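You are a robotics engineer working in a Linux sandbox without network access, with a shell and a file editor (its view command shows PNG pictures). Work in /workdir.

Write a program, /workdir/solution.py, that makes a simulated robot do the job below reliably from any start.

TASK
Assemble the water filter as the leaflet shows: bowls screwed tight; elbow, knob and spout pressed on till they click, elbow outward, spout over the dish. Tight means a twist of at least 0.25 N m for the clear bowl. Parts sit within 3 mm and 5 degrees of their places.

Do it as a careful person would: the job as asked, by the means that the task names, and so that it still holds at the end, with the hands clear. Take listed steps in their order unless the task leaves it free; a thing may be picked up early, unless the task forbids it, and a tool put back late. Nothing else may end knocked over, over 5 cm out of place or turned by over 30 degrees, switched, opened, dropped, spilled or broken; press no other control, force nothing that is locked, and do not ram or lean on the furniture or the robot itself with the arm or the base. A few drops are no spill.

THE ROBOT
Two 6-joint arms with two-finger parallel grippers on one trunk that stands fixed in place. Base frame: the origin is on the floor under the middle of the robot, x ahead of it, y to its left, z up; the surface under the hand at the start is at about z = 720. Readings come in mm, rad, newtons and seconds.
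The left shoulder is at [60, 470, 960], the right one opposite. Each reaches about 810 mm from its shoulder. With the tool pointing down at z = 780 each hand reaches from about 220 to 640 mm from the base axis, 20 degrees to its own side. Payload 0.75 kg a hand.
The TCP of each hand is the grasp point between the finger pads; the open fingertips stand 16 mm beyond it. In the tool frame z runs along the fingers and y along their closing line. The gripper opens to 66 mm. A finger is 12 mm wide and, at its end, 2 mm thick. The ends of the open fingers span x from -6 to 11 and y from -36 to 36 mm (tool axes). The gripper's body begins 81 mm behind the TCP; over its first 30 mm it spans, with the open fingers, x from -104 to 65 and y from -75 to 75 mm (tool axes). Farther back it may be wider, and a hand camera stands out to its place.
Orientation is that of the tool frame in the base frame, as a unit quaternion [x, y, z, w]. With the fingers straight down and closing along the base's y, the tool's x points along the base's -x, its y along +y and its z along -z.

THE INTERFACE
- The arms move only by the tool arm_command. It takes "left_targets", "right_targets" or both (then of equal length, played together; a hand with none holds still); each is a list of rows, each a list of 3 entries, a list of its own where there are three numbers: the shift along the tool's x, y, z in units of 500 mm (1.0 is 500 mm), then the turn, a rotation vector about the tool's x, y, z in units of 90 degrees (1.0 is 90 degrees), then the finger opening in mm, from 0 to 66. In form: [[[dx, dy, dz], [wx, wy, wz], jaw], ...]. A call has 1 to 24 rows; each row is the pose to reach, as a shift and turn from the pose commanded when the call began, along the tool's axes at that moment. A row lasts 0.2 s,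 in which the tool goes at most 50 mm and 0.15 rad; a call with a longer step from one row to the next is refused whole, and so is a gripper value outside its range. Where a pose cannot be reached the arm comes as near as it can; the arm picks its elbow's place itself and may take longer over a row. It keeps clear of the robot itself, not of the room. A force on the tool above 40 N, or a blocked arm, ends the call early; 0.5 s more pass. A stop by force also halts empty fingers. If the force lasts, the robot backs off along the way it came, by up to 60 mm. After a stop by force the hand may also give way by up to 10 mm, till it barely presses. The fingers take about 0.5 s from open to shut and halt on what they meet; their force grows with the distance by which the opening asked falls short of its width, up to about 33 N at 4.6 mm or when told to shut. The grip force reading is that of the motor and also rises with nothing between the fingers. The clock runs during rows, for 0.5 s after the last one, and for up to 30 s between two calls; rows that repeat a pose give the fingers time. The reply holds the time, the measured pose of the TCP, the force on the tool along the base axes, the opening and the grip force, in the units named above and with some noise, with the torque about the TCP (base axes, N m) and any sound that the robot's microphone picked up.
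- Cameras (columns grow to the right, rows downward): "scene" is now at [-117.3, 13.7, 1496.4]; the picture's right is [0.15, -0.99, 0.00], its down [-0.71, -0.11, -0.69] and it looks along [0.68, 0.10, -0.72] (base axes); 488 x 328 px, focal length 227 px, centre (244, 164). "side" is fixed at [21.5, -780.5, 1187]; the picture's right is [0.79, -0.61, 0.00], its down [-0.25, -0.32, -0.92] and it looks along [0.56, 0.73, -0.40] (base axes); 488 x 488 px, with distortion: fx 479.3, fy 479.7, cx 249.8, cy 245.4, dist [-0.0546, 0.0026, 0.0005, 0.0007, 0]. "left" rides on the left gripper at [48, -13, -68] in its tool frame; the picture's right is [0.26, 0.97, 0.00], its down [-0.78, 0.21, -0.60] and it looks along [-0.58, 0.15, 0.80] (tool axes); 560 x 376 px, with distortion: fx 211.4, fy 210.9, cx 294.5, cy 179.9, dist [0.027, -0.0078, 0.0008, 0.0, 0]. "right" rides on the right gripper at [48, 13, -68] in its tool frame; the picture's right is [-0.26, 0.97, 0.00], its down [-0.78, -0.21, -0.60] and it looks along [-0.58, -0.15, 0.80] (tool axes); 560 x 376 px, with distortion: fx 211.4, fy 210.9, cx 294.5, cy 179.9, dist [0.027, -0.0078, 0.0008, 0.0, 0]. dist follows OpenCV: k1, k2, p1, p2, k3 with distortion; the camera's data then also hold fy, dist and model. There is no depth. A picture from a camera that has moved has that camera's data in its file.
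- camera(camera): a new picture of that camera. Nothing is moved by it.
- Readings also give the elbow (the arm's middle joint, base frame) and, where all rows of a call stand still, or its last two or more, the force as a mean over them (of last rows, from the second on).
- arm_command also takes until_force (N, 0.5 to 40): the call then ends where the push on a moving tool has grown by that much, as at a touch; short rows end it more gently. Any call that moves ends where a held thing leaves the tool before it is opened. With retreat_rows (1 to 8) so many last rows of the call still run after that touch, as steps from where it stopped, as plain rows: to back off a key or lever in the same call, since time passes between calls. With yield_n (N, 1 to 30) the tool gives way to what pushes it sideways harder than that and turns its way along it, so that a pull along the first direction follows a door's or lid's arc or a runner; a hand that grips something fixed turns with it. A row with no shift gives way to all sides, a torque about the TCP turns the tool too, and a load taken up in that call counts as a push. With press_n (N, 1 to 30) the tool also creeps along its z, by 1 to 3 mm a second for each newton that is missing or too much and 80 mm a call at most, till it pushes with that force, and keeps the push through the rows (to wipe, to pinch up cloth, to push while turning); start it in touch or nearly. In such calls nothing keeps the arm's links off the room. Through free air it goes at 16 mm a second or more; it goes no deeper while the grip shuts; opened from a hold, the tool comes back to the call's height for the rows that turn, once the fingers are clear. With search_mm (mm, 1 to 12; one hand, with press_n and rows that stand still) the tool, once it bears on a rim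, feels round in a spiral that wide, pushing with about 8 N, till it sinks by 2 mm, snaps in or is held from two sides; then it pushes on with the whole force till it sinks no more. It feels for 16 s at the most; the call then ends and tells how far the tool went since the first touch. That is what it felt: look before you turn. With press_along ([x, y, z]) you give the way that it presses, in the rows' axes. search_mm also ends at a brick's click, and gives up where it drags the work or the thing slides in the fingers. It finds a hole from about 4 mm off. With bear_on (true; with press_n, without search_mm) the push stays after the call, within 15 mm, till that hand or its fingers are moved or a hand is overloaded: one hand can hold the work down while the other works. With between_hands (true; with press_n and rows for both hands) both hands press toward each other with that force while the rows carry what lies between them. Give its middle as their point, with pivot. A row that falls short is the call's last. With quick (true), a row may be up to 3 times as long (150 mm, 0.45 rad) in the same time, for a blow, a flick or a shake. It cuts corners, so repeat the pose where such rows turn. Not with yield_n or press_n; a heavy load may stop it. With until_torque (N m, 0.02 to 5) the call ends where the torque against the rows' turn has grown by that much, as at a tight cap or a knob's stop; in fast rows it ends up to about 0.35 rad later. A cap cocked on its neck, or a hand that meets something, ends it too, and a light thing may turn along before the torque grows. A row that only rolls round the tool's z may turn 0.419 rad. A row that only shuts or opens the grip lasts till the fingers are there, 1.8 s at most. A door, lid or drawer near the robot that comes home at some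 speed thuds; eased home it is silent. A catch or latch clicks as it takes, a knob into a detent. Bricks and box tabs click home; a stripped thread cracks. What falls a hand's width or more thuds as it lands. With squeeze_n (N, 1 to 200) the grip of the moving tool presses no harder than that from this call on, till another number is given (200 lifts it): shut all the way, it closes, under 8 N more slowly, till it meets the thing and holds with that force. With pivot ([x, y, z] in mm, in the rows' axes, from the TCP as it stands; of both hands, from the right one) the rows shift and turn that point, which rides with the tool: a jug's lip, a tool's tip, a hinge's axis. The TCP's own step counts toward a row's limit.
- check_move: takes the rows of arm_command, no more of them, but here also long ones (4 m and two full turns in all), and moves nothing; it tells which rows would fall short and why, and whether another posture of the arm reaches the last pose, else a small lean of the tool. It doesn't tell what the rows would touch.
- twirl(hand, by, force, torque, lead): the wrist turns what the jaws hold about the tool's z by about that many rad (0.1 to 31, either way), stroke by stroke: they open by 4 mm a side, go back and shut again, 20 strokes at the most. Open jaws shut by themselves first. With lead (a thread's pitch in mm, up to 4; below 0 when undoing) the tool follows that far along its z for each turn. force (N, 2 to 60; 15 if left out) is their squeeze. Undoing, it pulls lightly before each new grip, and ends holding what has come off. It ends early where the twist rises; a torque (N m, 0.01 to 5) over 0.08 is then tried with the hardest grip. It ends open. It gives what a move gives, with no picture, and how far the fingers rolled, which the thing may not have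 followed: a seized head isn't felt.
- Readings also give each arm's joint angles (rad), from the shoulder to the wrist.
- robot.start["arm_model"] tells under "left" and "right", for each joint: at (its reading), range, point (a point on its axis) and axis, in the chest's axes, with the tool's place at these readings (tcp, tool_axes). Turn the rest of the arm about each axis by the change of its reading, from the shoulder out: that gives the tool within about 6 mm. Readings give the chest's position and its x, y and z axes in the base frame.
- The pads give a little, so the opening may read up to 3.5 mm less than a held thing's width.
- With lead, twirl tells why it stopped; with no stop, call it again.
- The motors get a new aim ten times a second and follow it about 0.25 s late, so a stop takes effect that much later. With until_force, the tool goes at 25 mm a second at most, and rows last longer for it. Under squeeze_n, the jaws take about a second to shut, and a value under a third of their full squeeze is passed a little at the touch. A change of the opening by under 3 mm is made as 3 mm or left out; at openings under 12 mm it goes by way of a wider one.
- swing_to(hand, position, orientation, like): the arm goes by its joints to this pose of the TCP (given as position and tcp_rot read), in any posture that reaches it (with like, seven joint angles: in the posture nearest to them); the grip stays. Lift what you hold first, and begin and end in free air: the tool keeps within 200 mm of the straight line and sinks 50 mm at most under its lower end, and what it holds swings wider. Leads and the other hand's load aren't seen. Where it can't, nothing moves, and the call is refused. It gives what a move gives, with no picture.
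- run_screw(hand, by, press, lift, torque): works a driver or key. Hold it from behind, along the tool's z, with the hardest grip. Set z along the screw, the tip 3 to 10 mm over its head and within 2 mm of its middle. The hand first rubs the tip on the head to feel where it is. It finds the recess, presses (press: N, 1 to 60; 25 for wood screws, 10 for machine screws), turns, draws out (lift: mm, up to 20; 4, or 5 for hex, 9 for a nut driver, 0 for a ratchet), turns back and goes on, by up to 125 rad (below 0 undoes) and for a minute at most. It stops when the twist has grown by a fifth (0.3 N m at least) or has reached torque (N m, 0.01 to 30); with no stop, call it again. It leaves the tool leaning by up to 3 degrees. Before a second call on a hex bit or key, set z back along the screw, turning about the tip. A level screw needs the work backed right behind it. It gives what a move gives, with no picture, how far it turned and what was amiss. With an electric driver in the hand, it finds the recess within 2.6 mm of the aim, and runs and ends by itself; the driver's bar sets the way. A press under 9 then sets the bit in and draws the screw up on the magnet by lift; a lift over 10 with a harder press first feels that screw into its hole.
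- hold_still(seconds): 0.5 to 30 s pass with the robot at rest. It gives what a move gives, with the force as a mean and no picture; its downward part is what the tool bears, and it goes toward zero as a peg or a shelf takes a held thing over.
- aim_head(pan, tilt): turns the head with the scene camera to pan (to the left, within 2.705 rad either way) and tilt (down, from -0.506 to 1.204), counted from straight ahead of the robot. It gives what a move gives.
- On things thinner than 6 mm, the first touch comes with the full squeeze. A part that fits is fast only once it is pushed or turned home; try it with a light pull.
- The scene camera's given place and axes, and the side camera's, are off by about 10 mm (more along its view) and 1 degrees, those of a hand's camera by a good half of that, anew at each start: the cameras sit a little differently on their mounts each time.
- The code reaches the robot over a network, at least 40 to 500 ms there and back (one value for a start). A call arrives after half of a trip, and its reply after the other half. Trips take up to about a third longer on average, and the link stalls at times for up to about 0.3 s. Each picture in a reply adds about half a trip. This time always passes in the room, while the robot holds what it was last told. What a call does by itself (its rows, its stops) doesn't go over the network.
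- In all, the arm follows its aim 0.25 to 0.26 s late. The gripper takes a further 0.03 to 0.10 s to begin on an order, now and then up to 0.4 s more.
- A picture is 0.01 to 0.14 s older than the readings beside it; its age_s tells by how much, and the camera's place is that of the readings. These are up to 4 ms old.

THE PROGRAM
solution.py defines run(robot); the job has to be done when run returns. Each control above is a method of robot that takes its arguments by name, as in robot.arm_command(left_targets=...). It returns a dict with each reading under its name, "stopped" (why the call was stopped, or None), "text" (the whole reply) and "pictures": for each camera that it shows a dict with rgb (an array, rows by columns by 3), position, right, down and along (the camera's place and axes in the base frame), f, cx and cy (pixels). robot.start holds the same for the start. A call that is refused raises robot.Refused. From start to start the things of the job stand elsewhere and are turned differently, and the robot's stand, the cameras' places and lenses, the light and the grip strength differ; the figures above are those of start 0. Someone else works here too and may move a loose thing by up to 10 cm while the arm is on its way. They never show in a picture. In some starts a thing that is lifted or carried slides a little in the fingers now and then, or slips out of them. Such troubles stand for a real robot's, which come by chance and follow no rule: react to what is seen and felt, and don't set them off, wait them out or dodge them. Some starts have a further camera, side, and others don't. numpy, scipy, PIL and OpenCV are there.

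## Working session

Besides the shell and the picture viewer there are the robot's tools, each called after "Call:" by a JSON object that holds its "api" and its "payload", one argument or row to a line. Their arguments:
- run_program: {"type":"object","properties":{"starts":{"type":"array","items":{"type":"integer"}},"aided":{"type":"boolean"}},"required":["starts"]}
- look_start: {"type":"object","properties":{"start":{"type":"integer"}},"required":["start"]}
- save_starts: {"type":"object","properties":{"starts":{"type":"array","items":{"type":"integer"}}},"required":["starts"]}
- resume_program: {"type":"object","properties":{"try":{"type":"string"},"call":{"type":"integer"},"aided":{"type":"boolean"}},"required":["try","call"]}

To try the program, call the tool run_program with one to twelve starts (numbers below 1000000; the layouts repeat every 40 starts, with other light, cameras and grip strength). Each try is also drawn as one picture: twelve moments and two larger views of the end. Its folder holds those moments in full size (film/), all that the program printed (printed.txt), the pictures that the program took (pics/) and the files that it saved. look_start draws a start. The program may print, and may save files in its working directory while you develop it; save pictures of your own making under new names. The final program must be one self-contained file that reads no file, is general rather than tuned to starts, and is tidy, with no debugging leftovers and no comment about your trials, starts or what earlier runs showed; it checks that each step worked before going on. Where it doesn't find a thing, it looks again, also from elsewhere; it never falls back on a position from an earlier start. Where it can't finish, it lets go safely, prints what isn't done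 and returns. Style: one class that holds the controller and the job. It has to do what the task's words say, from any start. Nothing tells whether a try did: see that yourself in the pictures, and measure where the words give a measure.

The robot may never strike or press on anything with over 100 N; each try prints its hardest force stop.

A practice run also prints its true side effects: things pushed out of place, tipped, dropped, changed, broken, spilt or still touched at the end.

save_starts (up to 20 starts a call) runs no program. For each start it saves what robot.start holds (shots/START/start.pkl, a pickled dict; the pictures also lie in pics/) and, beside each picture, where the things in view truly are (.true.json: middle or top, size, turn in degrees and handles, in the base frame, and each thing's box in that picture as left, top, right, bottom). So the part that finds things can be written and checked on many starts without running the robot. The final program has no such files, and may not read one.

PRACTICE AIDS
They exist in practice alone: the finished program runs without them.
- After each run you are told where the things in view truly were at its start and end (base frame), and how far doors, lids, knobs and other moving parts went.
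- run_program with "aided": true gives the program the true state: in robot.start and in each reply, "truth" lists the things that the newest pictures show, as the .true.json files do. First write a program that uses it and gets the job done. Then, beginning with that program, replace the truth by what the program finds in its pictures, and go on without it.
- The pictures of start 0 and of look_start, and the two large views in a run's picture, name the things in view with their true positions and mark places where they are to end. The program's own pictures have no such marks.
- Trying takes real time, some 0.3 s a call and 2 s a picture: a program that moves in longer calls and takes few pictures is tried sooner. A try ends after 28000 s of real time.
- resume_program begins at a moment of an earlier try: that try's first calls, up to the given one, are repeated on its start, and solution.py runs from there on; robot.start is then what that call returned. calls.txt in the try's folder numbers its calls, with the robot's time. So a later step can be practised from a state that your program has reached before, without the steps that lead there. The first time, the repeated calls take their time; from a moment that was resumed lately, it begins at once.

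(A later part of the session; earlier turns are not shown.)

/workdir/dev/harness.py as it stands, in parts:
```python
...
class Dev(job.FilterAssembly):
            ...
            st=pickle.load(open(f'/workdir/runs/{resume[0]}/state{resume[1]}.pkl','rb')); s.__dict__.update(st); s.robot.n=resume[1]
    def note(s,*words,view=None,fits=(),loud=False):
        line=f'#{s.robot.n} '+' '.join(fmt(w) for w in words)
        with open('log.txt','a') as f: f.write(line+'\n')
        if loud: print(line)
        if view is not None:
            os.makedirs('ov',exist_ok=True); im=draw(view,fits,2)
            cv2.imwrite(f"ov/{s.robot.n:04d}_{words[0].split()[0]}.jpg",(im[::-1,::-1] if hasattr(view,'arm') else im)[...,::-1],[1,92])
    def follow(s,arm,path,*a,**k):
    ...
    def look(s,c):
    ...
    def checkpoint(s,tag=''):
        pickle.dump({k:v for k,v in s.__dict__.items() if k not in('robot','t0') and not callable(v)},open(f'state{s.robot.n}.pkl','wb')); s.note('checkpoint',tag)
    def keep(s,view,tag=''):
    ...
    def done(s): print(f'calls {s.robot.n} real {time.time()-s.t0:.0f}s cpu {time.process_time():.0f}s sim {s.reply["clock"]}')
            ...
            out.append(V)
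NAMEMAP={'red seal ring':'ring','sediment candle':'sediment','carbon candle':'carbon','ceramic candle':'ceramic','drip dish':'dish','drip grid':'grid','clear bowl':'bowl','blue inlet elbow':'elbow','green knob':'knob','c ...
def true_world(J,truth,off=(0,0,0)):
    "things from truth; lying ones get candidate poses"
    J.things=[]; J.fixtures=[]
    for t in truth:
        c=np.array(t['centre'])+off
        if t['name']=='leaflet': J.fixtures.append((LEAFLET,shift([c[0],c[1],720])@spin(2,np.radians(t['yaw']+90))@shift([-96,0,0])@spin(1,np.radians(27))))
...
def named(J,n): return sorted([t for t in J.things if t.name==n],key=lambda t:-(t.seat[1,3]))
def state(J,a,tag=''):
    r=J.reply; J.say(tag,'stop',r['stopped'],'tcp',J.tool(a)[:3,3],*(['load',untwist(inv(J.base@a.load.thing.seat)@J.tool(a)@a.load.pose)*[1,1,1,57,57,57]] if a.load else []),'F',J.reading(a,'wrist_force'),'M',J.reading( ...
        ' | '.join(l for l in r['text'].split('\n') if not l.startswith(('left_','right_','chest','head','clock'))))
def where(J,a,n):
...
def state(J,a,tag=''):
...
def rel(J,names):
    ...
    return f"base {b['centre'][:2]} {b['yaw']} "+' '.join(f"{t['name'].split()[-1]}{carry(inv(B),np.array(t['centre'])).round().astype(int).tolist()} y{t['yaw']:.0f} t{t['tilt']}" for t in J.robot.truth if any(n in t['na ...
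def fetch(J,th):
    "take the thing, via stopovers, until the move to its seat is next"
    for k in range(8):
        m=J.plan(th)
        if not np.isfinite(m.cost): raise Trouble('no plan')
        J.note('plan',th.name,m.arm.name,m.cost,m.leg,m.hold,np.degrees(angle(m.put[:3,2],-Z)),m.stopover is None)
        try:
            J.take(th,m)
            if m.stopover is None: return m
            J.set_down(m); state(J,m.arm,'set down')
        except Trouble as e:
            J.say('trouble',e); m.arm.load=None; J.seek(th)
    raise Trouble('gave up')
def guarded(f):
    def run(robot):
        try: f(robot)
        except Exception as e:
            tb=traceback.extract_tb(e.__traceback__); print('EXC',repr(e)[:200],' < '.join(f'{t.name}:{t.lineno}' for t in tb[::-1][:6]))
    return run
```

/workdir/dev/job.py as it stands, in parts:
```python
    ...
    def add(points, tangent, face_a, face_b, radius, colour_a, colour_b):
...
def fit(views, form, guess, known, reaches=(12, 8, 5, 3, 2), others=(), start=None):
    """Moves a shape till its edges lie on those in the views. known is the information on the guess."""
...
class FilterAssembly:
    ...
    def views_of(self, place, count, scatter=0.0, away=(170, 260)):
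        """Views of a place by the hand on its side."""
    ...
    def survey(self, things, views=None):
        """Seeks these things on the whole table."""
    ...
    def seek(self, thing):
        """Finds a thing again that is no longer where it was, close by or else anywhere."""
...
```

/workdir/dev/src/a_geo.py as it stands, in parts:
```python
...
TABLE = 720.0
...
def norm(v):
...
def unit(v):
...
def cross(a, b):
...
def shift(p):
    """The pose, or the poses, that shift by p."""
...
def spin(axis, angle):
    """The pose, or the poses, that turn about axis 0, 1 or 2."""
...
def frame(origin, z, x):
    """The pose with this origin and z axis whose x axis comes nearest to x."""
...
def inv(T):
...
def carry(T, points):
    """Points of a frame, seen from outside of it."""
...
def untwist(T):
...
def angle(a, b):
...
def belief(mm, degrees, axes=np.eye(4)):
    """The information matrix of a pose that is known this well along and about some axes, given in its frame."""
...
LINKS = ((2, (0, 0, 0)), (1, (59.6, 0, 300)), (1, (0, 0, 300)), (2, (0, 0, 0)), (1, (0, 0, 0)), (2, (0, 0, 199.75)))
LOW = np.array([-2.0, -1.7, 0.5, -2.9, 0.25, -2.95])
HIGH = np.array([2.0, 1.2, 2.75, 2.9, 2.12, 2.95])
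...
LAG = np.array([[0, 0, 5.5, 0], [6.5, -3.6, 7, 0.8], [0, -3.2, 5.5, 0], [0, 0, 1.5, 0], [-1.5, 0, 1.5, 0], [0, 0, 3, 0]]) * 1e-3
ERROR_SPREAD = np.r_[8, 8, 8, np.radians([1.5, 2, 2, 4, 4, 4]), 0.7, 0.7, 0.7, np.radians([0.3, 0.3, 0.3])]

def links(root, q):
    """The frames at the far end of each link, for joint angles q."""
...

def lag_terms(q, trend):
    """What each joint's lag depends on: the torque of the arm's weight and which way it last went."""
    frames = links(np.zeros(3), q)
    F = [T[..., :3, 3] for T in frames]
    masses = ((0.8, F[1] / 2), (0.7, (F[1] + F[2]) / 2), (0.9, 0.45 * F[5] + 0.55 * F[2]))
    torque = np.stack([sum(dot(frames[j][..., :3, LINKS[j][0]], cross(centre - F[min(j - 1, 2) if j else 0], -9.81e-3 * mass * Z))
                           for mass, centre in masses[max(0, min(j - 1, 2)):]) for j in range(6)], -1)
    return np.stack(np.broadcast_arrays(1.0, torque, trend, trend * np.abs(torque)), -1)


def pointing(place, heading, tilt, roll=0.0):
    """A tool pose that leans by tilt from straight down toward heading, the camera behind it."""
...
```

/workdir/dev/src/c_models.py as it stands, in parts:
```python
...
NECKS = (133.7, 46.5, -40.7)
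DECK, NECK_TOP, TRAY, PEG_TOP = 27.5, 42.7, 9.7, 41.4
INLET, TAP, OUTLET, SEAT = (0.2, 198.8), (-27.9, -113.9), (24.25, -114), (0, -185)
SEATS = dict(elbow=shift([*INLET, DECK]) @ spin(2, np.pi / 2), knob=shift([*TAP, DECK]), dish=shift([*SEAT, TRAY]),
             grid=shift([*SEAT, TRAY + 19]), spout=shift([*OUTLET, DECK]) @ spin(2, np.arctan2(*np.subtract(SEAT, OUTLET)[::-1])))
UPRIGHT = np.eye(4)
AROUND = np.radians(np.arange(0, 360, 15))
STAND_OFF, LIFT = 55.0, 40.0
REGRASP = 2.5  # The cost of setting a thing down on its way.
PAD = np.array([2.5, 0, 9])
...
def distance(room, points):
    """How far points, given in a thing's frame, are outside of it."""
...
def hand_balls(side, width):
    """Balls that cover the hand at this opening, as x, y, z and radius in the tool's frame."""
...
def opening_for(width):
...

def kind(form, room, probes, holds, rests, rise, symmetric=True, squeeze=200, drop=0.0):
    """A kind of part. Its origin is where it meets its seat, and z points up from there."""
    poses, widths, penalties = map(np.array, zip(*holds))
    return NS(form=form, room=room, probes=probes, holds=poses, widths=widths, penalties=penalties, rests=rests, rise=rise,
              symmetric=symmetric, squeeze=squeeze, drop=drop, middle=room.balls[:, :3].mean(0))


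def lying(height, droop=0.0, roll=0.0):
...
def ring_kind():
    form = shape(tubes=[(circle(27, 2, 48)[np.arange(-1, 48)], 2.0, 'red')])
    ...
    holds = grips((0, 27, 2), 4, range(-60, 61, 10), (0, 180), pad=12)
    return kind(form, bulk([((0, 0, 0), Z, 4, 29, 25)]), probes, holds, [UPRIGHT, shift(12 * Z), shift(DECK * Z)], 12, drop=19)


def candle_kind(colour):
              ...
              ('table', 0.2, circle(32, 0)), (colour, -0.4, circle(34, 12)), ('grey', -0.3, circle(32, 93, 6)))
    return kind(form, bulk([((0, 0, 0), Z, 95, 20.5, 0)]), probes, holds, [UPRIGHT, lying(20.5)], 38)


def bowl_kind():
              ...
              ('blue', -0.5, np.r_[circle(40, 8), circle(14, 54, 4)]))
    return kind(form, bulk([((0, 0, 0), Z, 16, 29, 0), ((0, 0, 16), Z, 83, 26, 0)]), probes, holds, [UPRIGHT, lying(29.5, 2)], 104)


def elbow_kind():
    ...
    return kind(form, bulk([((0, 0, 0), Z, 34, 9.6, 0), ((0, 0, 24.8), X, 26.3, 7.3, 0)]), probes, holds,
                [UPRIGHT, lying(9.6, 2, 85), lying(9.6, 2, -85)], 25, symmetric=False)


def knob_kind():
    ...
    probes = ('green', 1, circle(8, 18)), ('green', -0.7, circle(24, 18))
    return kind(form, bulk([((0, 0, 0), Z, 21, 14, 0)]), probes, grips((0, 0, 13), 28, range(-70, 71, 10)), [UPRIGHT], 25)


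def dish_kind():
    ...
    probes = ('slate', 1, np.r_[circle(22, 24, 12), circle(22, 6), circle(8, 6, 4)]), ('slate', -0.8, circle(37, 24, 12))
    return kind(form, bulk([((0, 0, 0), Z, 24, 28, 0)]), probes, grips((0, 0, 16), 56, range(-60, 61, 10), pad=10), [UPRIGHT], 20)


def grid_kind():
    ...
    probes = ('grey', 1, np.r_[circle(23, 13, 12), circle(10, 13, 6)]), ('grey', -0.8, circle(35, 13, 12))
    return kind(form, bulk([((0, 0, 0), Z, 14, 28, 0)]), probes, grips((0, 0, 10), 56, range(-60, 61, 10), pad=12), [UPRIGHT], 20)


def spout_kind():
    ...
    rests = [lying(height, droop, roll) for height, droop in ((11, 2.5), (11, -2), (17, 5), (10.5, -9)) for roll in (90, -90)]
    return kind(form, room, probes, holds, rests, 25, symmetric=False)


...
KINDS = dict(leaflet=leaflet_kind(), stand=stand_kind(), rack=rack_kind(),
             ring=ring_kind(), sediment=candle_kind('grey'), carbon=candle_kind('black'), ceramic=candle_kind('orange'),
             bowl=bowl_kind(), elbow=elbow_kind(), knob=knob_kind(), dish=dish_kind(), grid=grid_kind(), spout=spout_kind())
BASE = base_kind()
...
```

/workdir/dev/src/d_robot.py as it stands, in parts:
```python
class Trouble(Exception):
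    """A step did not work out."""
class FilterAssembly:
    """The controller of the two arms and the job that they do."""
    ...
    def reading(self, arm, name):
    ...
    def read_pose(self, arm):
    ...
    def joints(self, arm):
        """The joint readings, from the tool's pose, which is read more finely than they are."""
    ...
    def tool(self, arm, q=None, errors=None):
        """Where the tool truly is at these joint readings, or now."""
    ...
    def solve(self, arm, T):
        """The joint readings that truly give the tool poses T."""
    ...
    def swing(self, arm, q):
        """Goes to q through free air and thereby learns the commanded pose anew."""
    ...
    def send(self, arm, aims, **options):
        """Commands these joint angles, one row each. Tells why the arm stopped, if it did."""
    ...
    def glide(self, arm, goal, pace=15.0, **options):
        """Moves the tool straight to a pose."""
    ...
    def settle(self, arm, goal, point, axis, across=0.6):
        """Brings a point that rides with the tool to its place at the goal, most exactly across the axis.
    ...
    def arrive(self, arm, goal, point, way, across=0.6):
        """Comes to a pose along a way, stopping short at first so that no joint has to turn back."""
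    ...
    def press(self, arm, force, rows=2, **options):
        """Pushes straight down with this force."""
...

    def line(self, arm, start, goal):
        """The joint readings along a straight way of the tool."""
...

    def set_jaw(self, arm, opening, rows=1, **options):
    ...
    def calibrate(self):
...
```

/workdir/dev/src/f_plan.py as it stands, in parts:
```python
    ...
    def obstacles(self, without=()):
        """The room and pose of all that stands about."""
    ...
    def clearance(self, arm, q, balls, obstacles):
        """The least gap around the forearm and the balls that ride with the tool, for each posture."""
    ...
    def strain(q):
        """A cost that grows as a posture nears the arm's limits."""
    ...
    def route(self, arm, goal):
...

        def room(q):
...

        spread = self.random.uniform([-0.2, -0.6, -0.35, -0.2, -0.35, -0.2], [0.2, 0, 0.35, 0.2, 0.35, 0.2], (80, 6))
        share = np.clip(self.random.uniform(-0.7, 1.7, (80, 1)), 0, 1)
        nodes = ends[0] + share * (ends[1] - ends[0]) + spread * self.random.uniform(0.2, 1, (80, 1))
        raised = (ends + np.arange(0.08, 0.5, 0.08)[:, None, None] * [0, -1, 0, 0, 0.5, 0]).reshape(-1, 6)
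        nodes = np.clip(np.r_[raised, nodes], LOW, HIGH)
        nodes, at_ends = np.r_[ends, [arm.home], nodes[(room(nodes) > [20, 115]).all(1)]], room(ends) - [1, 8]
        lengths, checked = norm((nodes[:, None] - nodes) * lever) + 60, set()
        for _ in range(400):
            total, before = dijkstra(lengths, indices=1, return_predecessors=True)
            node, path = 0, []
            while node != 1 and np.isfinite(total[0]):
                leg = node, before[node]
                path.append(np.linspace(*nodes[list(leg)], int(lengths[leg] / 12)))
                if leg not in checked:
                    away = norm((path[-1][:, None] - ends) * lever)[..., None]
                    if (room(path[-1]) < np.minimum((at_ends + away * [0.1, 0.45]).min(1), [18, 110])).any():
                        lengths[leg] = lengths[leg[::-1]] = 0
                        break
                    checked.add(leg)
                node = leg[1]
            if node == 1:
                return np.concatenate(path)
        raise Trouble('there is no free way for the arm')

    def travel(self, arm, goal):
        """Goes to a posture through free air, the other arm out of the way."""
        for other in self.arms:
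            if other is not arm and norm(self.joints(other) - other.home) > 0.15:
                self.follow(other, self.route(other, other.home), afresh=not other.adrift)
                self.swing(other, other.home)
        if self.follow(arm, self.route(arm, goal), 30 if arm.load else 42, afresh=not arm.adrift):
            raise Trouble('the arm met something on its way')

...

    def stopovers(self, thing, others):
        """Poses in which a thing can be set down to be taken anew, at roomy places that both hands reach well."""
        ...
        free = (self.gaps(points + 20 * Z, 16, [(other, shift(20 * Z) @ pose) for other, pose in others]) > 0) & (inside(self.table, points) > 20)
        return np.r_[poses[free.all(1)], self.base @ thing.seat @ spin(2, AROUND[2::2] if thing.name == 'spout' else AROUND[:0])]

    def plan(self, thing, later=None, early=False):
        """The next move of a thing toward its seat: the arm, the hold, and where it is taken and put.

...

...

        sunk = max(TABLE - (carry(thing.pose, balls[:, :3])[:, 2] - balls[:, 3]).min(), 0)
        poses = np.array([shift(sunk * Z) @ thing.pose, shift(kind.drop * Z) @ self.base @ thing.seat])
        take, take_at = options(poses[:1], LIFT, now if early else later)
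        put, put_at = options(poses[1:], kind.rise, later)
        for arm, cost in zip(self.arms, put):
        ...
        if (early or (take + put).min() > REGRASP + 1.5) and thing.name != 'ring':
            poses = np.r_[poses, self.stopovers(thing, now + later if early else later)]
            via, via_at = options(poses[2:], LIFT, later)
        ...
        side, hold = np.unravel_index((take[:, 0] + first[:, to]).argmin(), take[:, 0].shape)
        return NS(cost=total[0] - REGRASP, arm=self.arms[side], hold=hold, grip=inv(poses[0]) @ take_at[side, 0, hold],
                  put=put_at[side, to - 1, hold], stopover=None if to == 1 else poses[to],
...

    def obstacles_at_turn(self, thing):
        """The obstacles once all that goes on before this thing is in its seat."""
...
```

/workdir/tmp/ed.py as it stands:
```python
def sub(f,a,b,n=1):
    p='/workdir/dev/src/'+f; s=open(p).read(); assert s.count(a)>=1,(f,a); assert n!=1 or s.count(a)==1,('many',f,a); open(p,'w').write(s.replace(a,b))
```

```bash
cd /workdir && python3 - <<'E'
import sys,re; sys.path.insert(0,'tmp')
from ed import sub
# ---- models
sub('a_geo.py',"ERROR_SPREAD =","GIVE = np.array([5.7, 5.7, 4.5, 15, 15, 30]) * 1e-3  # How far each joint gives for each N m.\nERROR_SPREAD =")
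sub('a_geo.py','''def lag_terms(q, trend):''','''def leverage(q, point):
    """The torque on each joint for each N that pushes up at a point of the tool."""
    frames = links(np.zeros(3), q)
    pivots = np.array([np.zeros(3)] + [T[:3, 3] for T in frames[:-1]])
    return cross(np.array([T[:3, axis] for T, (axis, _) in zip(frames, LINKS)]), carry(frames[-1], point) - pivots)[:, 2] / 1000


def lag_terms(q, trend):''')
sub('c_models.py','''def kind(form, room, probes, holds, rests, rise, symmetric=True, squeeze=200, drop=0.0):
    """A kind of part. Its origin is where it meets its seat, and z points up from there."""''','''def kind(form, room, probes, holds, rests, rise, mouth, symmetric=True, drop=0.0):
    """A kind of part. Its origin is where it meets its seat, and z points up from there.

    At the height rise it is clear of the seat, at mouth it begins to enter, and at drop it is let go.
    """''')
sub('c_models.py',"symmetric=symmetric, squeeze=squeeze, drop=drop,","mouth=mouth, symmetric=symmetric, drop=drop,")
sub('c_models.py',"shift(DECK * Z)], 12, drop=19)","shift(DECK * Z)], 31, 15, drop=19)")
sub('c_models.py',"lying(20.5)], 38)","lying(20.5)], 38, 22)")
sub('c_models.py',"lying(29.5, 2)], 104)","lying(29.5, 2)], 104, 11, drop=8)")
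sub('c_models.py',"-85)], 25, symmetric=False)","-85)], 28, 14, symmetric=False)")
sub('c_models.py',"[UPRIGHT], 25)","[UPRIGHT], 28, 14)")
sub('c_models.py',"pad=10), [UPRIGHT], 20)","pad=10), [UPRIGHT], 22, 6)")
sub('c_models.py',"pad=12), [UPRIGHT], 20)","pad=12), [UPRIGHT], 22, 5)")
sub('c_models.py',"rests, 25, symmetric=False)","rests, 28, 14, symmetric=False)")
sub('c_models.py','''SEATS = dict(elbow=shift([*INLET, DECK]) @ spin(2, np.pi / 2), knob=shift([*TAP, DECK]), dish=shift([*SEAT, TRAY]),
             grid=shift([*SEAT, TRAY + 19]), spout=shift([*OUTLET, DECK]) @ spin(2, np.arctan2(*np.subtract(SEAT, OUTLET)[::-1])))
''','''CANDLES, PRESS_FITS = ('sediment', 'carbon', 'ceramic'), ('elbow', 'knob', 'spout')
STEPS = [(name, shift([0, y, height])) for names, height in ((3 * ['ring'], DECK), (CANDLES, DECK), (3 * ['bowl'], DECK + 4))
         for name, y in zip(names, NECKS)]
STEPS += [('elbow', shift([*INLET, DECK]) @ spin(2, np.pi / 2)), ('knob', shift([*TAP, DECK])), ('dish', shift([*SEAT, TRAY])),
          ('grid', shift([*SEAT, TRAY + 19])), ('spout', shift([*OUTLET, DECK]) @ spin(2, np.arctan2(*np.subtract(SEAT, OUTLET)[::-1])))]
PITCH, TIGHT = 3.0, 0.42  # The bowls' thread, and the twist to be read at the wrist, its friction included.
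''')
# ---- planner
sub('f_plan.py','''    def plan(self, thing, later=None, early=False):''','''    def plan(self, thing, seat, later=None, early=False):''')
sub('f_plan.py',"shift(kind.drop * Z) @ self.base @ thing.seat])","shift(kind.drop * Z) @ self.base @ seat])")
sub('f_plan.py',"options(poses[:1], LIFT, now if early else later)","options(poses[:1], self.lift_for(thing), now if early else later)")
sub('f_plan.py',"options(poses[1:], kind.rise, later)","options(poses[1:], kind.rise - kind.drop, later)")
sub('f_plan.py',"self.stopovers(thing, now + later if early else later)","self.stopovers(thing, seat, now + later if early else later)")
sub('f_plan.py',"def stopovers(self, thing, others):","def stopovers(self, thing, seat, others):")
sub('f_plan.py',"self.base @ thing.seat @ spin(2, AROUND[2::2]","self.base @ seat @ spin(2, AROUND[2::2]")
sub('f_plan.py',"return NS(cost=total[0] - REGRASP, arm=self.arms[side], hold=hold,","return NS(cost=total[0] - REGRASP, thing=thing, arm=self.arms[side], width=kind.widths[hold], seat=seat,")
s=open('dev/src/f_plan.py').read()
s=s[:s.index('    def obstacles_at_turn')]+'''    def lift_for(self, thing):
        """How far a thing has to go straight up to be clear."""
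        return max(thing.kind.rise, LIFT) if distance(BASE.room, (inv(self.base) @ thing.pose)[:3, 3]) < 8 else LIFT

    def stroke_for(self, bowl):
        """The arm and the tool's poses, seen from the seat, for a long stroke round a bowl with the hand as upright as can be."""
        tilts, options = np.radians(np.arange(-35, 36, 7)), []
        T = spin(2, -np.radians(np.arange(0, 500, 10))) @ (pointing(80 * Z, 0, tilts) @ shift(-8 * Z))[:, None]
        for arm in self.arms:
            q = self.solve(arm, shift(np.outer((0, 35), Z))[:, None, None] @ self.base @ bowl.seat @ T)
            gap = self.clearance(arm, q, hand_balls(arm.side, 66), self.obstacles([bowl])).min(0)
            cost = self.strain(q).max(0) + 4 * np.abs(tilts)[:, None] + np.where(gap < 4, np.inf, 3 / np.maximum(gap, 1))
            for count in (14, 11, 8, 5):
                worst = np.lib.stride_tricks.sliding_window_view(cost, count, 1).max(-1) + 10 / count
                tilt, first = np.unravel_index(worst.argmin(), worst.shape)
                options.append((worst.min(), arm, T[tilt, first:first + count]))
        cost, arm, stroke = min(options, key=lambda option: option[0])
        if not np.isfinite(cost):
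            raise Trouble('no hand can turn the bowl')
        self.note('stroke', arm.name, cost, len(stroke), np.degrees(angle(stroke[0, :3, 2], -Z)))
        return arm, stroke
'''
a=s.index('        spread = self.random.uniform([-0.2'); b=s.index('    def travel')
s=s[:a]+'''        spread = self.random.uniform([-0.2, -0.6, -0.35, -0.2, -0.35, -0.2], [0.2, 0, 0.35, 0.2, 0.35, 0.2], (80, 6))
        share = np.clip(self.random.uniform(-0.7, 1.7, (80, 1)), 0, 1)
        nodes = ends[0] + share * (ends[1] - ends[0]) + spread * self.random.uniform(0.2, 1, (80, 1))
        rises = np.arange(1, 7)[:, None, None]
        raised = [ends + rises * [0, -0.08, 0, 0, 0.04, 0], self.solve(arm, shift(rises * 30 * Z) @ self.tool(arm, ends))]
        nodes = np.clip(np.r_[np.reshape(raised, (-1, 6)), nodes], LOW, HIGH)
        nodes, at_ends = np.r_[ends, [arm.home], nodes[(room(nodes) > [20, 115]).all(1)]], room(ends) - [1, 8]
        for widening in np.array([(0.1, 0.45), (0.05, 0.2), (0.02, 0.05)]):
            lengths, checked = norm((nodes[:, None] - nodes) * lever) + 60, set()

            def is_free(leg, path):
                away = norm((path[:, None] - ends) * lever)[..., None]
                if leg in checked or (room(path) >= np.minimum((at_ends + away * widening).min(1), [18, 110])).all():
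                    checked.add(leg)
                    return True
                lengths[leg] = lengths[leg[::-1]] = 0
                return False

            for _ in range(250):
                total, before = dijkstra(lengths, indices=1, return_predecessors=True)
                if not np.isfinite(total[0]):
                    break
                stops = [0]
                while stops[-1] != 1:
                    stops.append(before[stops[-1]])
                legs = {leg: np.linspace(*nodes[list(leg)], int(lengths[leg] / 12)) for leg in zip(stops, stops[1:])}
                if all(map(is_free, legs, legs.values())):
                    return np.concatenate(list(legs.values()))
        raise Trouble('there is no free way for the arm')

'''+s[b:]
open('dev/src/f_plan.py','w').write(s)
sub('d_robot.py','''    def line(self, arm, start, goal):''','''    def push_till_click(self, arm, point):
        """Pushes straight down at a point of the tool, ever harder. Tells whether something clicked.

        Each joint's aim leads by what that joint gives, so that no sideways force builds up.
        """
        start, lead = arm.aim, -GIVE * leverage(self.joints(arm), point)
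        for force in (10, 18, 24, 29, 33, 35):
            more = np.clip(force - self.reading(arm, 'wrist_force')[2], 2, 10)
            stopped = self.send(arm, arm.aim + np.minimum(np.arange(1, 6) / 3, 1)[:, None] * more * lead)
            clicked = any(sound in self.reply['text'] for sound in ('snap', 'click'))
            self.note('push', force, self.reading(arm, 'wrist_force'), self.tool(arm)[:3, 3], clicked, stopped)
            if clicked or stopped:
                break
        if not stopped:
            self.send(arm, np.linspace(arm.aim, start, 4)[1:])
        return clicked

    def twist_felt(self, arm):
        """The torque against a clockwise roll of the hand."""
        return -self.reading(arm, 'moment') @ self.read_pose(arm)[:3, 2]

    def line(self, arm, start, goal):''')
E
cat > dev/src/g_handle.py <<'E'

    # ------------------------------------------------------------ taking and putting

    def screens(self, thing):
        """The shapes that may hide a thing, or the base, from a camera."""
        near = [(other.kind.form, other.pose) for other in self.things
                if other is not thing and other.pose is not None and other.name != 'ring']
        return near + ([(BASE.form, self.base)] if thing else [])

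    def refit(self, views, thing, guess, mm=10, degrees=10, reaches=(14, 8, 5, 3, 2)):
        """Fits a resting thing, which is free to slide and turn on the table and hardly else."""
        tilt = dict(spout=6, elbow=5).get(thing.name, 1.5)
        known = belief((mm, mm, tilt), (tilt, tilt, degrees), inv(guess) @ shift(guess[:3, 3]))
        return fit(views, thing.kind.form, guess, known, reaches, self.screens(thing))

    def take(self, move):
        """Looks at a thing from ever closer, grips it and lifts it clear."""
        arm, thing, hold = move.arm, move.thing, move.grip
        arm.jaw = opening_for(move.width)
        self.travel(arm, self.solve(arm, thing.pose @ hold @ shift(-STAND_OFF * Z)))
        for back in (25, 0):
            view = self.look(arm)
            result = self.refit([view], thing, thing.pose, *((10, 10) if back else (3, 4, (6, 3, 2))))
            self.note('close', thing.name, result.share, result.count, untwist(inv(thing.pose) @ result.pose) * [1, 1, 1, 57, 57, 57], view=view, fits=[result])
            if result.share < 0.4:
                raise Trouble(f'the {thing.name} is not where it was')
            thing.pose = result.pose
            if back:
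                self.glide(arm, thing.pose @ hold @ shift(-back * Z))
        self.arrive(arm, thing.pose @ hold, 8 * Z, self.tool(arm)[:3, 2], 0.9)
        self.set_jaw(arm, 0, squeeze_n=200)
        pose = inv(self.tool(arm)) @ thing.pose
        pose[1, 3] -= carry(pose @ hold, PAD)[1]
        arm.load = NS(thing=thing, pose=pose, width=move.width, origin=self.tool(arm))
        self.note('gripped', self.reading(arm, 'width'), self.reading(arm, 'grasp_force'))
        self.glide(arm, shift(self.lift_for(thing) * Z) @ self.tool(arm))
        self.check_load(arm)

    def holds_load(self, arm):
        return arm.load is not None and max(arm.load.width - 7, 1.5) < self.reading(arm, 'width') < arm.load.width + 4

    def check_load(self, arm):
        """Sees how the load sits between the pads, where it may have slid or swung."""
        load, view = arm.load, self.look(arm)
        if not self.holds_load(arm):
            raise Trouble(f'the {load.thing.name} is not in the hand')
        guess, pads = view.tool @ load.pose, inv(load.pose) @ shift(PAD)
        known = belief((3, 0.4, 3), (4 if load.thing.name == 'spout' else 1.5, 5, 1.5), pads)
        result = max((fit([view], load.thing.kind.form, guess, known, reaches) for reaches in ((4, 3, 2), (16, 9, 5, 3, 2))),
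                     key=lambda result: result.count)
        self.note('held', load.thing.name, result.share, result.count, untwist(inv(guess) @ result.pose) * [1, 1, 1, 57, 57, 57],
                  self.reading(arm, 'width'), view=view, fits=[result])
        if result.share > 0.35:
            load.pose = inv(view.tool) @ result.pose
        load.thing.pose = view.tool @ load.pose
        return view

    def track_base(self, view):
        """Follows the base, which slides under a light push, and all that sits on it. Returns its pose as the view has it."""
        result = fit([view], BASE.form, self.base, belief((4, 4, 2), (0.4, 0.4, 0.8)), (10, 6, 3, 2), self.screens(None))
        self.note('base', result.share, result.count, untwist(inv(self.base) @ result.pose) * [1, 1, 1, 57, 57, 57], view=view, fits=[result])
        seen = result.pose if result.share > 0.4 else self.base
        self.base = shift([*seen[:2, 3], TABLE]) @ spin(2, untwist(seen)[5])
        for thing in self.things:
            if thing.seat is not None:
                thing.pose = self.base @ thing.seat
        return seen

    def hover(self, move):
        """Brings the load over where it is to go, and returns the tool pose that would put it there."""
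        arm, kind = move.arm, move.thing.kind
        place = self.base @ move.seat if move.stopover is None else move.stopover
        place = frame(place[:3, 3], place[:3, 2], (move.put @ arm.load.pose if kind.symmetric else place)[:3, 0])
        seat, above = inv(self.base) @ place, shift((kind.rise if move.on_base else LIFT) * Z)
        self.travel(arm, self.solve(arm, above @ place @ inv(arm.load.pose)))
        view = self.check_load(arm)
        goal = (self.track_base(view) @ seat if move.on_base else place) @ inv(arm.load.pose)
        self.glide(arm, above @ goal)
        return goal

    def release(self, arm):
        """Lets go and backs off."""
        load, arm.load = arm.load, None
        load.thing.pose = self.tool(arm) @ load.pose
        self.set_jaw(arm, opening_for(load.width))
        self.glide(arm, self.tool(arm) @ shift(-STAND_OFF * Z))
        self.swing(arm, self.joints(arm))

    def set_down(self, arm, goal):
        """Lowers the load till it bears, and lets go."""
        self.arrive(arm, shift(8 * Z) @ goal, arm.load.pose[:3, 3], -Z, 2)
        self.press(arm, 2, 6)
        self.release(arm)

    def lower_in(self, move):
        """Lowers the load into its seat or onto its peg, feeling round for it if it stops on the rim."""
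        arm, kind = move.arm, move.thing.kind
        for _ in range(3):
            goal = self.hover(move)
            self.arrive(arm, shift((kind.mouth + 7) * Z) @ goal, arm.load.pose[:3, 3], -Z)
            for options in ({}, dict(search_mm=4)):
                self.press(arm, 4, 6, **options)
                height = (self.tool(arm) @ arm.load.pose - goal @ arm.load.pose)[2, 3]
                self.note('lowered', move.thing.name, untwist(inv(goal @ arm.load.pose) @ self.tool(arm) @ arm.load.pose) * [1, 1, 1, 57, 57, 57], self.reading(arm, 'wrist_force'), self.reply['stopped'])
                if not self.holds_load(arm):
                    raise Trouble(f'the {move.thing.name} is not in the hand')
                if height < kind.drop + max(kind.mouth / 2, 4):
                    return
            self.glide(arm, shift(kind.rise * Z) @ goal, 8)
            self.swing(arm, self.joints(arm))
        raise Trouble(f'the {move.thing.name} does not go into its seat')

    # ------------------------------------------------------------ the joints of the filter

    def hook_ring(self, move):
        """Hooks the ring's far side over the neck, draws it snug, levels it and lets it fall."""
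        arm, goal = move.arm, self.hover(move)
        centre = (goal @ arm.load.pose)[:3, 3]
        held = unit((carry(goal, PAD) - centre) * [1, 1, 0])
        far = frame(centre - 25 * held, Z, held)
        stages = [far @ shift([-slack, 0, NECK_TOP - DECK + height]) @ spin(1, -np.radians(tilt)) @ inv(far) @ goal
                  for tilt, height, slack in ((10, 5, 2.5), (10, -3, 2.5), (10, -3, -5), (5.5, -3, -5))]
        self.arrive(arm, stages[0], arm.load.pose[:3, 3], -Z)
        for stage in stages[1:]:
            self.glide(arm, stage, 3)
        arm.load = None
        self.set_jaw(arm, 16)
        self.glide(arm, shift(LIFT * Z) @ self.tool(arm))

    def screw(self, bowl):
        """Runs a bowl down its thread, stroke by stroke. The grip is so light that it slips at the thread's end."""
        arm, stroke = self.stroke_for(bowl)
        arm.jaw, turned = 66.0, 0.0
        self.travel(arm, self.solve(arm, shift(35 * Z) @ self.base @ bowl.seat @ stroke[0]))
        sinking = shift(np.outer(np.linspace(0, 1 + PITCH * len(stroke) / 36, len(stroke)), -Z))
        while turned < 5:
            seat = self.track_base(self.look(arm)) @ bowl.seat
            self.glide(arm, seat @ stroke[0], 8)
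            self.settle(arm, seat @ stroke[0], 8 * Z, Z, 1.2)
            self.set_jaw(arm, 0, squeeze_n=12)
            stopped = self.follow(arm, self.solve(arm, seat @ sinking @ stroke)[1:], until_torque=0.14)
            count = norm(untwist(inv(seat @ stroke) @ self.tool(arm))[:, 3:]).argmin()
            turned += count / 36
            self.note('stroke', turned, self.twist_felt(arm), self.reading(arm, 'wrist_force'), self.reading(arm, 'width'), stopped)
            tight = (stopped or self.twist_felt(arm) > 0.2) and self.tighten(arm)
            self.set_jaw(arm, 66)
            if tight:
                break
            self.follow(arm, self.solve(arm, seat @ stroke[count::-1]))
        self.glide(arm, shift(LIFT * Z) @ self.tool(arm))
        self.swing(arm, self.joints(arm))
        if not tight:
            raise Trouble('the bowl does not take its thread')
        return arm

    def tighten(self, arm):
        """Rolls the wrist on in small steps with the full grip. Tells whether the twist rose far enough."""
        self.set_jaw(arm, 0, squeeze_n=200)
        for _ in range(16):
            step = np.clip(0.8 * GIVE[5] * (TIGHT + 0.08 - self.twist_felt(arm)), 0.004, 0.012)
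            self.send(arm, np.tile(arm.aim + [0, 0, 0, 0, 0, step], (3, 1)))
            self.note('tighten', self.twist_felt(arm), self.joints(arm)[5] * 57, self.reply['stopped'])
            if self.twist_felt(arm) > TIGHT:
                return True
        return False

    def inspect(self, arm, thing, seat):
        """Sees how a thing lies at its seat. Tells whether it sits right, after a second look if it seems not to."""
        views, form = [self.look(arm)], thing.kind.form
        seat = self.track_base(views[0]) @ seat
        starts = [seat] + [seat @ shift(8 * Z) @ spin(2, turn) @ spin(0, 0.32) @ spin(2, -turn) for turn in AROUND[::4] if thing.name == 'ring']
        for _ in range(2):
            result = max((fit(views, form, start, belief(3, 6), (6, 4, 3, 2), self.screens(thing)) for start in starts), key=lambda result: result.count)
            error = untwist(inv(seat) @ result.pose)
            self.note('inspect', thing.name, result.share, result.count, error * [1, 1, 1, 57, 57, 57], view=views[0], fits=[result])
            thing.pose = result.pose
            if result.share > 0.4 and result.count > 20 and norm(error[:3]) < 2.5 and norm(error[3:5]) < np.radians(3.5):
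                return True
            if len(views) == 1:
                views = self.views_of(seat[:3, 3], 3, away=(130, 190))
                seat = self.track_base(views[0]) @ inv(self.base) @ seat
        if result.share < 0.4:
            raise Trouble(f'the {thing.name} is not at its seat')
        return False

    # ------------------------------------------------------------ the job

    def carry_out(self, move):
        """Makes one move of a thing. Tells whether that has put it fast in its seat."""
        arm, thing = move.arm, move.thing
        self.note('move', thing.name, arm.name, move.cost, move.leg, np.degrees(angle((thing.pose @ move.grip)[:3, 2], -Z)), np.degrees(angle(move.put[:3, 2], -Z)), move.width, move.stopover is None)
        self.take(move)
        if not move.on_base:
            self.set_down(arm, self.hover(move))
            return False
        if thing.name == 'ring':
            self.hook_ring(move)
            return self.inspect(arm, thing, move.seat)
        self.lower_in(move)
        clicked = thing.name in PRESS_FITS and move.stopover is None and self.push_till_click(arm, arm.load.pose[:3, 3])
        self.release(arm)
        if thing.name in PRESS_FITS:
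            self.inspect(arm, thing, move.seat if move.stopover is None else inv(self.base) @ move.stopover)
            return clicked
        if thing.name == 'bowl':
            thing.seat = move.seat
            arm = self.screw(thing)
        return self.inspect(arm, thing, move.seat) or thing.name == 'bowl'

    def recover(self, move):
        """Frees the hand after a mishap and finds the thing again."""
        arm = move.arm
        if self.holds_load(arm):
            self.travel(arm, self.solve(arm, shift(LIFT * Z) @ arm.load.origin))
            self.set_down(arm, arm.load.origin)
        else:
            arm.load = None
            self.glide(arm, shift(LIFT * Z) @ self.tool(arm))
        move.thing.seat = None
        self.seek(move.thing)

    def loose(self, name):
        return [thing for thing in self.named(name) if thing.seat is None]

    def fit_part(self, name, seat):
        """One step of the leaflet: puts a part of this name in this seat."""
        for _ in range(10):
            move = min((self.plan(thing, seat) for thing in self.loose(name)), key=lambda move: move.cost)
            if not np.isfinite(move.cost):
                raise Trouble(f'no hand can bring the {name} to its seat')
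            try:
                if self.carry_out(move):
                    move.thing.seat, move.thing.pose = seat, self.base @ seat
                    self.note('done', name)
                    return
            except Trouble as trouble:
                self.note('trouble', trouble, self.reply['stopped'], loud=True)
                self.recover(move)
        raise Trouble(f'the {name} would not go on')

    def prepare(self):
        views = self.calibrate()
        self.things = [NS(name=name, kind=KINDS[name], pose=None, seat=None) for name in [*KINDS] + 2 * ['ring', 'bowl']]
        self.survey(self.things, views)
        self.unseen = []

    def assemble(self):
        self.prepare()
        for name, seat in STEPS:
            self.fit_part(name, seat)
        for arm in self.arms:
            self.travel(arm, arm.home)
E
python3 dev/build.py
python3 - <<'E'
s=open('/workdir/dev/harness.py').read()
s=s[:s.index('NAMEMAP=')]+'''NAMEMAP={'red seal ring':'ring','sediment candle':'sediment','carbon candle':'carbon','ceramic candle':'ceramic','drip dish':'dish','drip grid':'grid','clear bowl':'bowl','blue inlet elbow':'elbow','green knob':'knob','chrome spout':'spout'}
def resume(robot,run,n):
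    J=Dev(robot,(run,n)); J.reply=robot.start
    for t in J.things: t.kind=KINDS[t.name]
    return J
'''+s[s.rindex("def state(J,a,tag=''):"):s.index('def fetch')]+s[s.index('def guarded'):]+'''
def whole(J,first=0,last=99):
    if not J.things: J.prepare(); J.checkpoint('surveyed')
    for k,(name,seat) in list(enumerate(STEPS))[first:last]:
        J.fit_part(name,seat); J.note('truth',rel(J,[name])); J.checkpoint(f'step {k+1}')
    for a in J.arms: J.travel(a,a.home)
    J.done()
'''
s=s.replace("""    def note(s,*words,view=None,fits=(),loud=False):
""","""    def note(s,*words,view=None,fits=(),loud=False):
        if view is not None and hasattr(view,'arm'):
            with open('notes.pkl','ab') as f: pickle.dump(dict(n=s.robot.n,words=words,arm=view.arm.name,mount=view.arm.mount,pose=view.pose,tool=view.tool,width=view.width,table=s.tables[view.arm.name],fit=fits[0].pose if fits else None,base=s.base,things=[(t.name,t.pose) for t in s.things],truth=view.truth,png=cv2.imencode('.png',view.raw['rgb'])[1],cam={k:v for k,v in view.raw.items() if k!='rgb'}),f)
""")
s=s.replace("pickle.dump({k:v for k,v in s.__dict__.items() if k not in('robot','t0') and not callable(v)}","pickle.dump({k:v for k,v in s.__dict__.items() if k not in('robot','t0','reply') and not callable(v)}|dict(reply={k:v for k,v in s.reply.items() if k!='pictures'})")
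open('/workdir/dev/harness.py','w').write(s)
E
cat > solution.py <<'E'
import sys; sys.path.insert(0,'/workdir/dev')
from harness import *
@guarded
def run(robot):
    whole(Dev(robot))
E
cat > tmp/p1.py <<'E'
import sys; sys.path.insert(0,'/workdir/dev')
from harness import *
from multiprocessing import Pool
RUNS=[49,50,58,61,71,40,43,59,55,44,78,69]
def load(s):
    import glob
    J=job.FilterAssembly.__new__(job.FilterAssembly); J.__dict__.update(pickle.load(open(glob.glob(f'/workdir/runs/024_start{s}/state*.pkl')[0],'rb')))
    T,J.table=pickle.load(open(f'/workdir/tmp/found{s}.pkl','rb')); J.things=[NS(name=n,kind=KINDS[n],pose=p,seat=None) for n,p in T]; J.unseen=[]
    return J
tl=lambda T:int(round(np.degrees(angle(T[:3,2],-Z))))
def leg(m): return f"{m.arm.name[0].upper()}{m.leg:.1f}({tl(m.thing.pose@m.grip)},{tl(m.put)})"
def one(s):
    J=load(s); out=f'{s} {J.base[:2,3].round()}'; t0=time.time()
    for name,seat in STEPS:
        o=f' {name[:3]}:'
        for k in range(4):
            m=min((J.plan(t,seat) for t in J.loose(name)),key=lambda m:m.cost)
            if not np.isfinite(m.cost): o+='NONE'; m.thing=J.loose(name)[0]; break
            o+=leg(m)
            if m.stopover is None: break
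            m.thing.pose=m.stopover
        if k or m.cost>3.5: out+=o
        m.thing.pose=J.base@seat; m.thing.seat=seat
        if name=='bowl':
            try: a,S=J.stroke_for(m.thing); out+=f' [{a.name[0]}{len(S)},{tl(S[0])}]'
            except Trouble: out+=' [NOSCREW]'
    return out+f' {time.time()-t0:.0f}s'
if __name__=='__main__':
    for o in Pool(2).imap(one,[int(a) for a in sys.argv[1:]] or RUNS): print(o)
E
time python3 tmp/p1.py
```

```text
1522 lines
49 [472. -52.] rin:L4.1(40,40) [l14,0] [r8,21] bow:NONE [r14,0] elb:R4.0(16,13)R8.4(47,45)L2.4(45,45) 7s
50 [435. -46.] [l14,0] [l11,14] bow:NONE [r14,0] elb:R3.7(3,3)R5.2(32,60)L2.2(45,45) 7s
58 [ 476. -148.] [r8,21] [r14,0] bow:L3.4(30,2)R1.0(32,60) [r14,0] elb:R4.0(3,3)R4.7(32,60)L0.8(30,30) kno:NONE spo:R1.4(46,65)R1.6(35,35) 9s
61 [474.  52.] [l14,0] [l14,0] [l11,21] elb:R5.2(29,28)L3.9(47,45)L0.6(10,10) spo:R1.5(25,65)R1.7(35,35) 6s
71 [424.   4.] rin:L3.6(30,30) [l14,0] [l14,0] bow:L0.4(3,2)L1.1(22,70) [r14,0] elb:R3.0(38,45)R1.1(40,40)L1.8(30,30) spo:R2.4(18,12)R1.8(42,50)R0.8(50,50) 9s
40 [521.   2.] [l14,0] [l8,21] bow:L1.7(30,2)L1.2(32,60) [r8,21] elb:R6.0(32,60)R0.5(0,0)L3.1(40,40) spo:R4.1(23,80)R1.7(35,35) 7s
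43 [424. -52.] [l14,0] [r11,7] [r14,0] elb:R8.1(47,45)L0.8(30,30) kno:NONE spo:R4.0(28,65)R0.7(50,50) 5s
59 [376.  54.] [l14,0] bow:L0.5(8,8)L1.2(44,50) [l14,0] bow:L4.5(54,45) [l14,0] elb:R4.1(43,45)L0.7(20,20) spo:R1.9(9,2)R1.9(42,50)R0.8(50,50) 13s
55 [427. -49.] [l14,0] bow:L0.4(3,2)L1.1(32,60) [r11,14] bow:L3.1(32,13)L1.2(32,60) [r14,0] elb:R7.6(44,45)L0.8(20,20) spo:NONE 9s
44 [ 471. -142.] [r8,21] bow:L0.9(19,13)R1.0(32,60) [r14,0] bow:L1.5(30,2)R0.9(32,60) [r14,0] elb:R4.9(15,13)L4.1(32,60)L0.6(10,10) spo:R1.4(1,2)R1.9(27,65)R1.0(50,50) 13s
78 [ 378. -150.] cer:L0.2(0,0)R0.7(40,40) [r14,0] [r14,0] bow:L0.4(2,2)R0.9(22,70) [r14,0] elb:R4.5(33,60)L0.8(30,30) spo:R5.5(44,50) 6s
69 [469. -41.] rin:L6.1(29,30) [l14,0] [l11,21] [r14,0] elb:R3.7(6,6)R6.5(47,45)L0.8(30,30) spo:R1.4(23,65)R1.7(35,35) 6s
real	0m48.299s
user	1m32.074s
sys	0m2.684s
```

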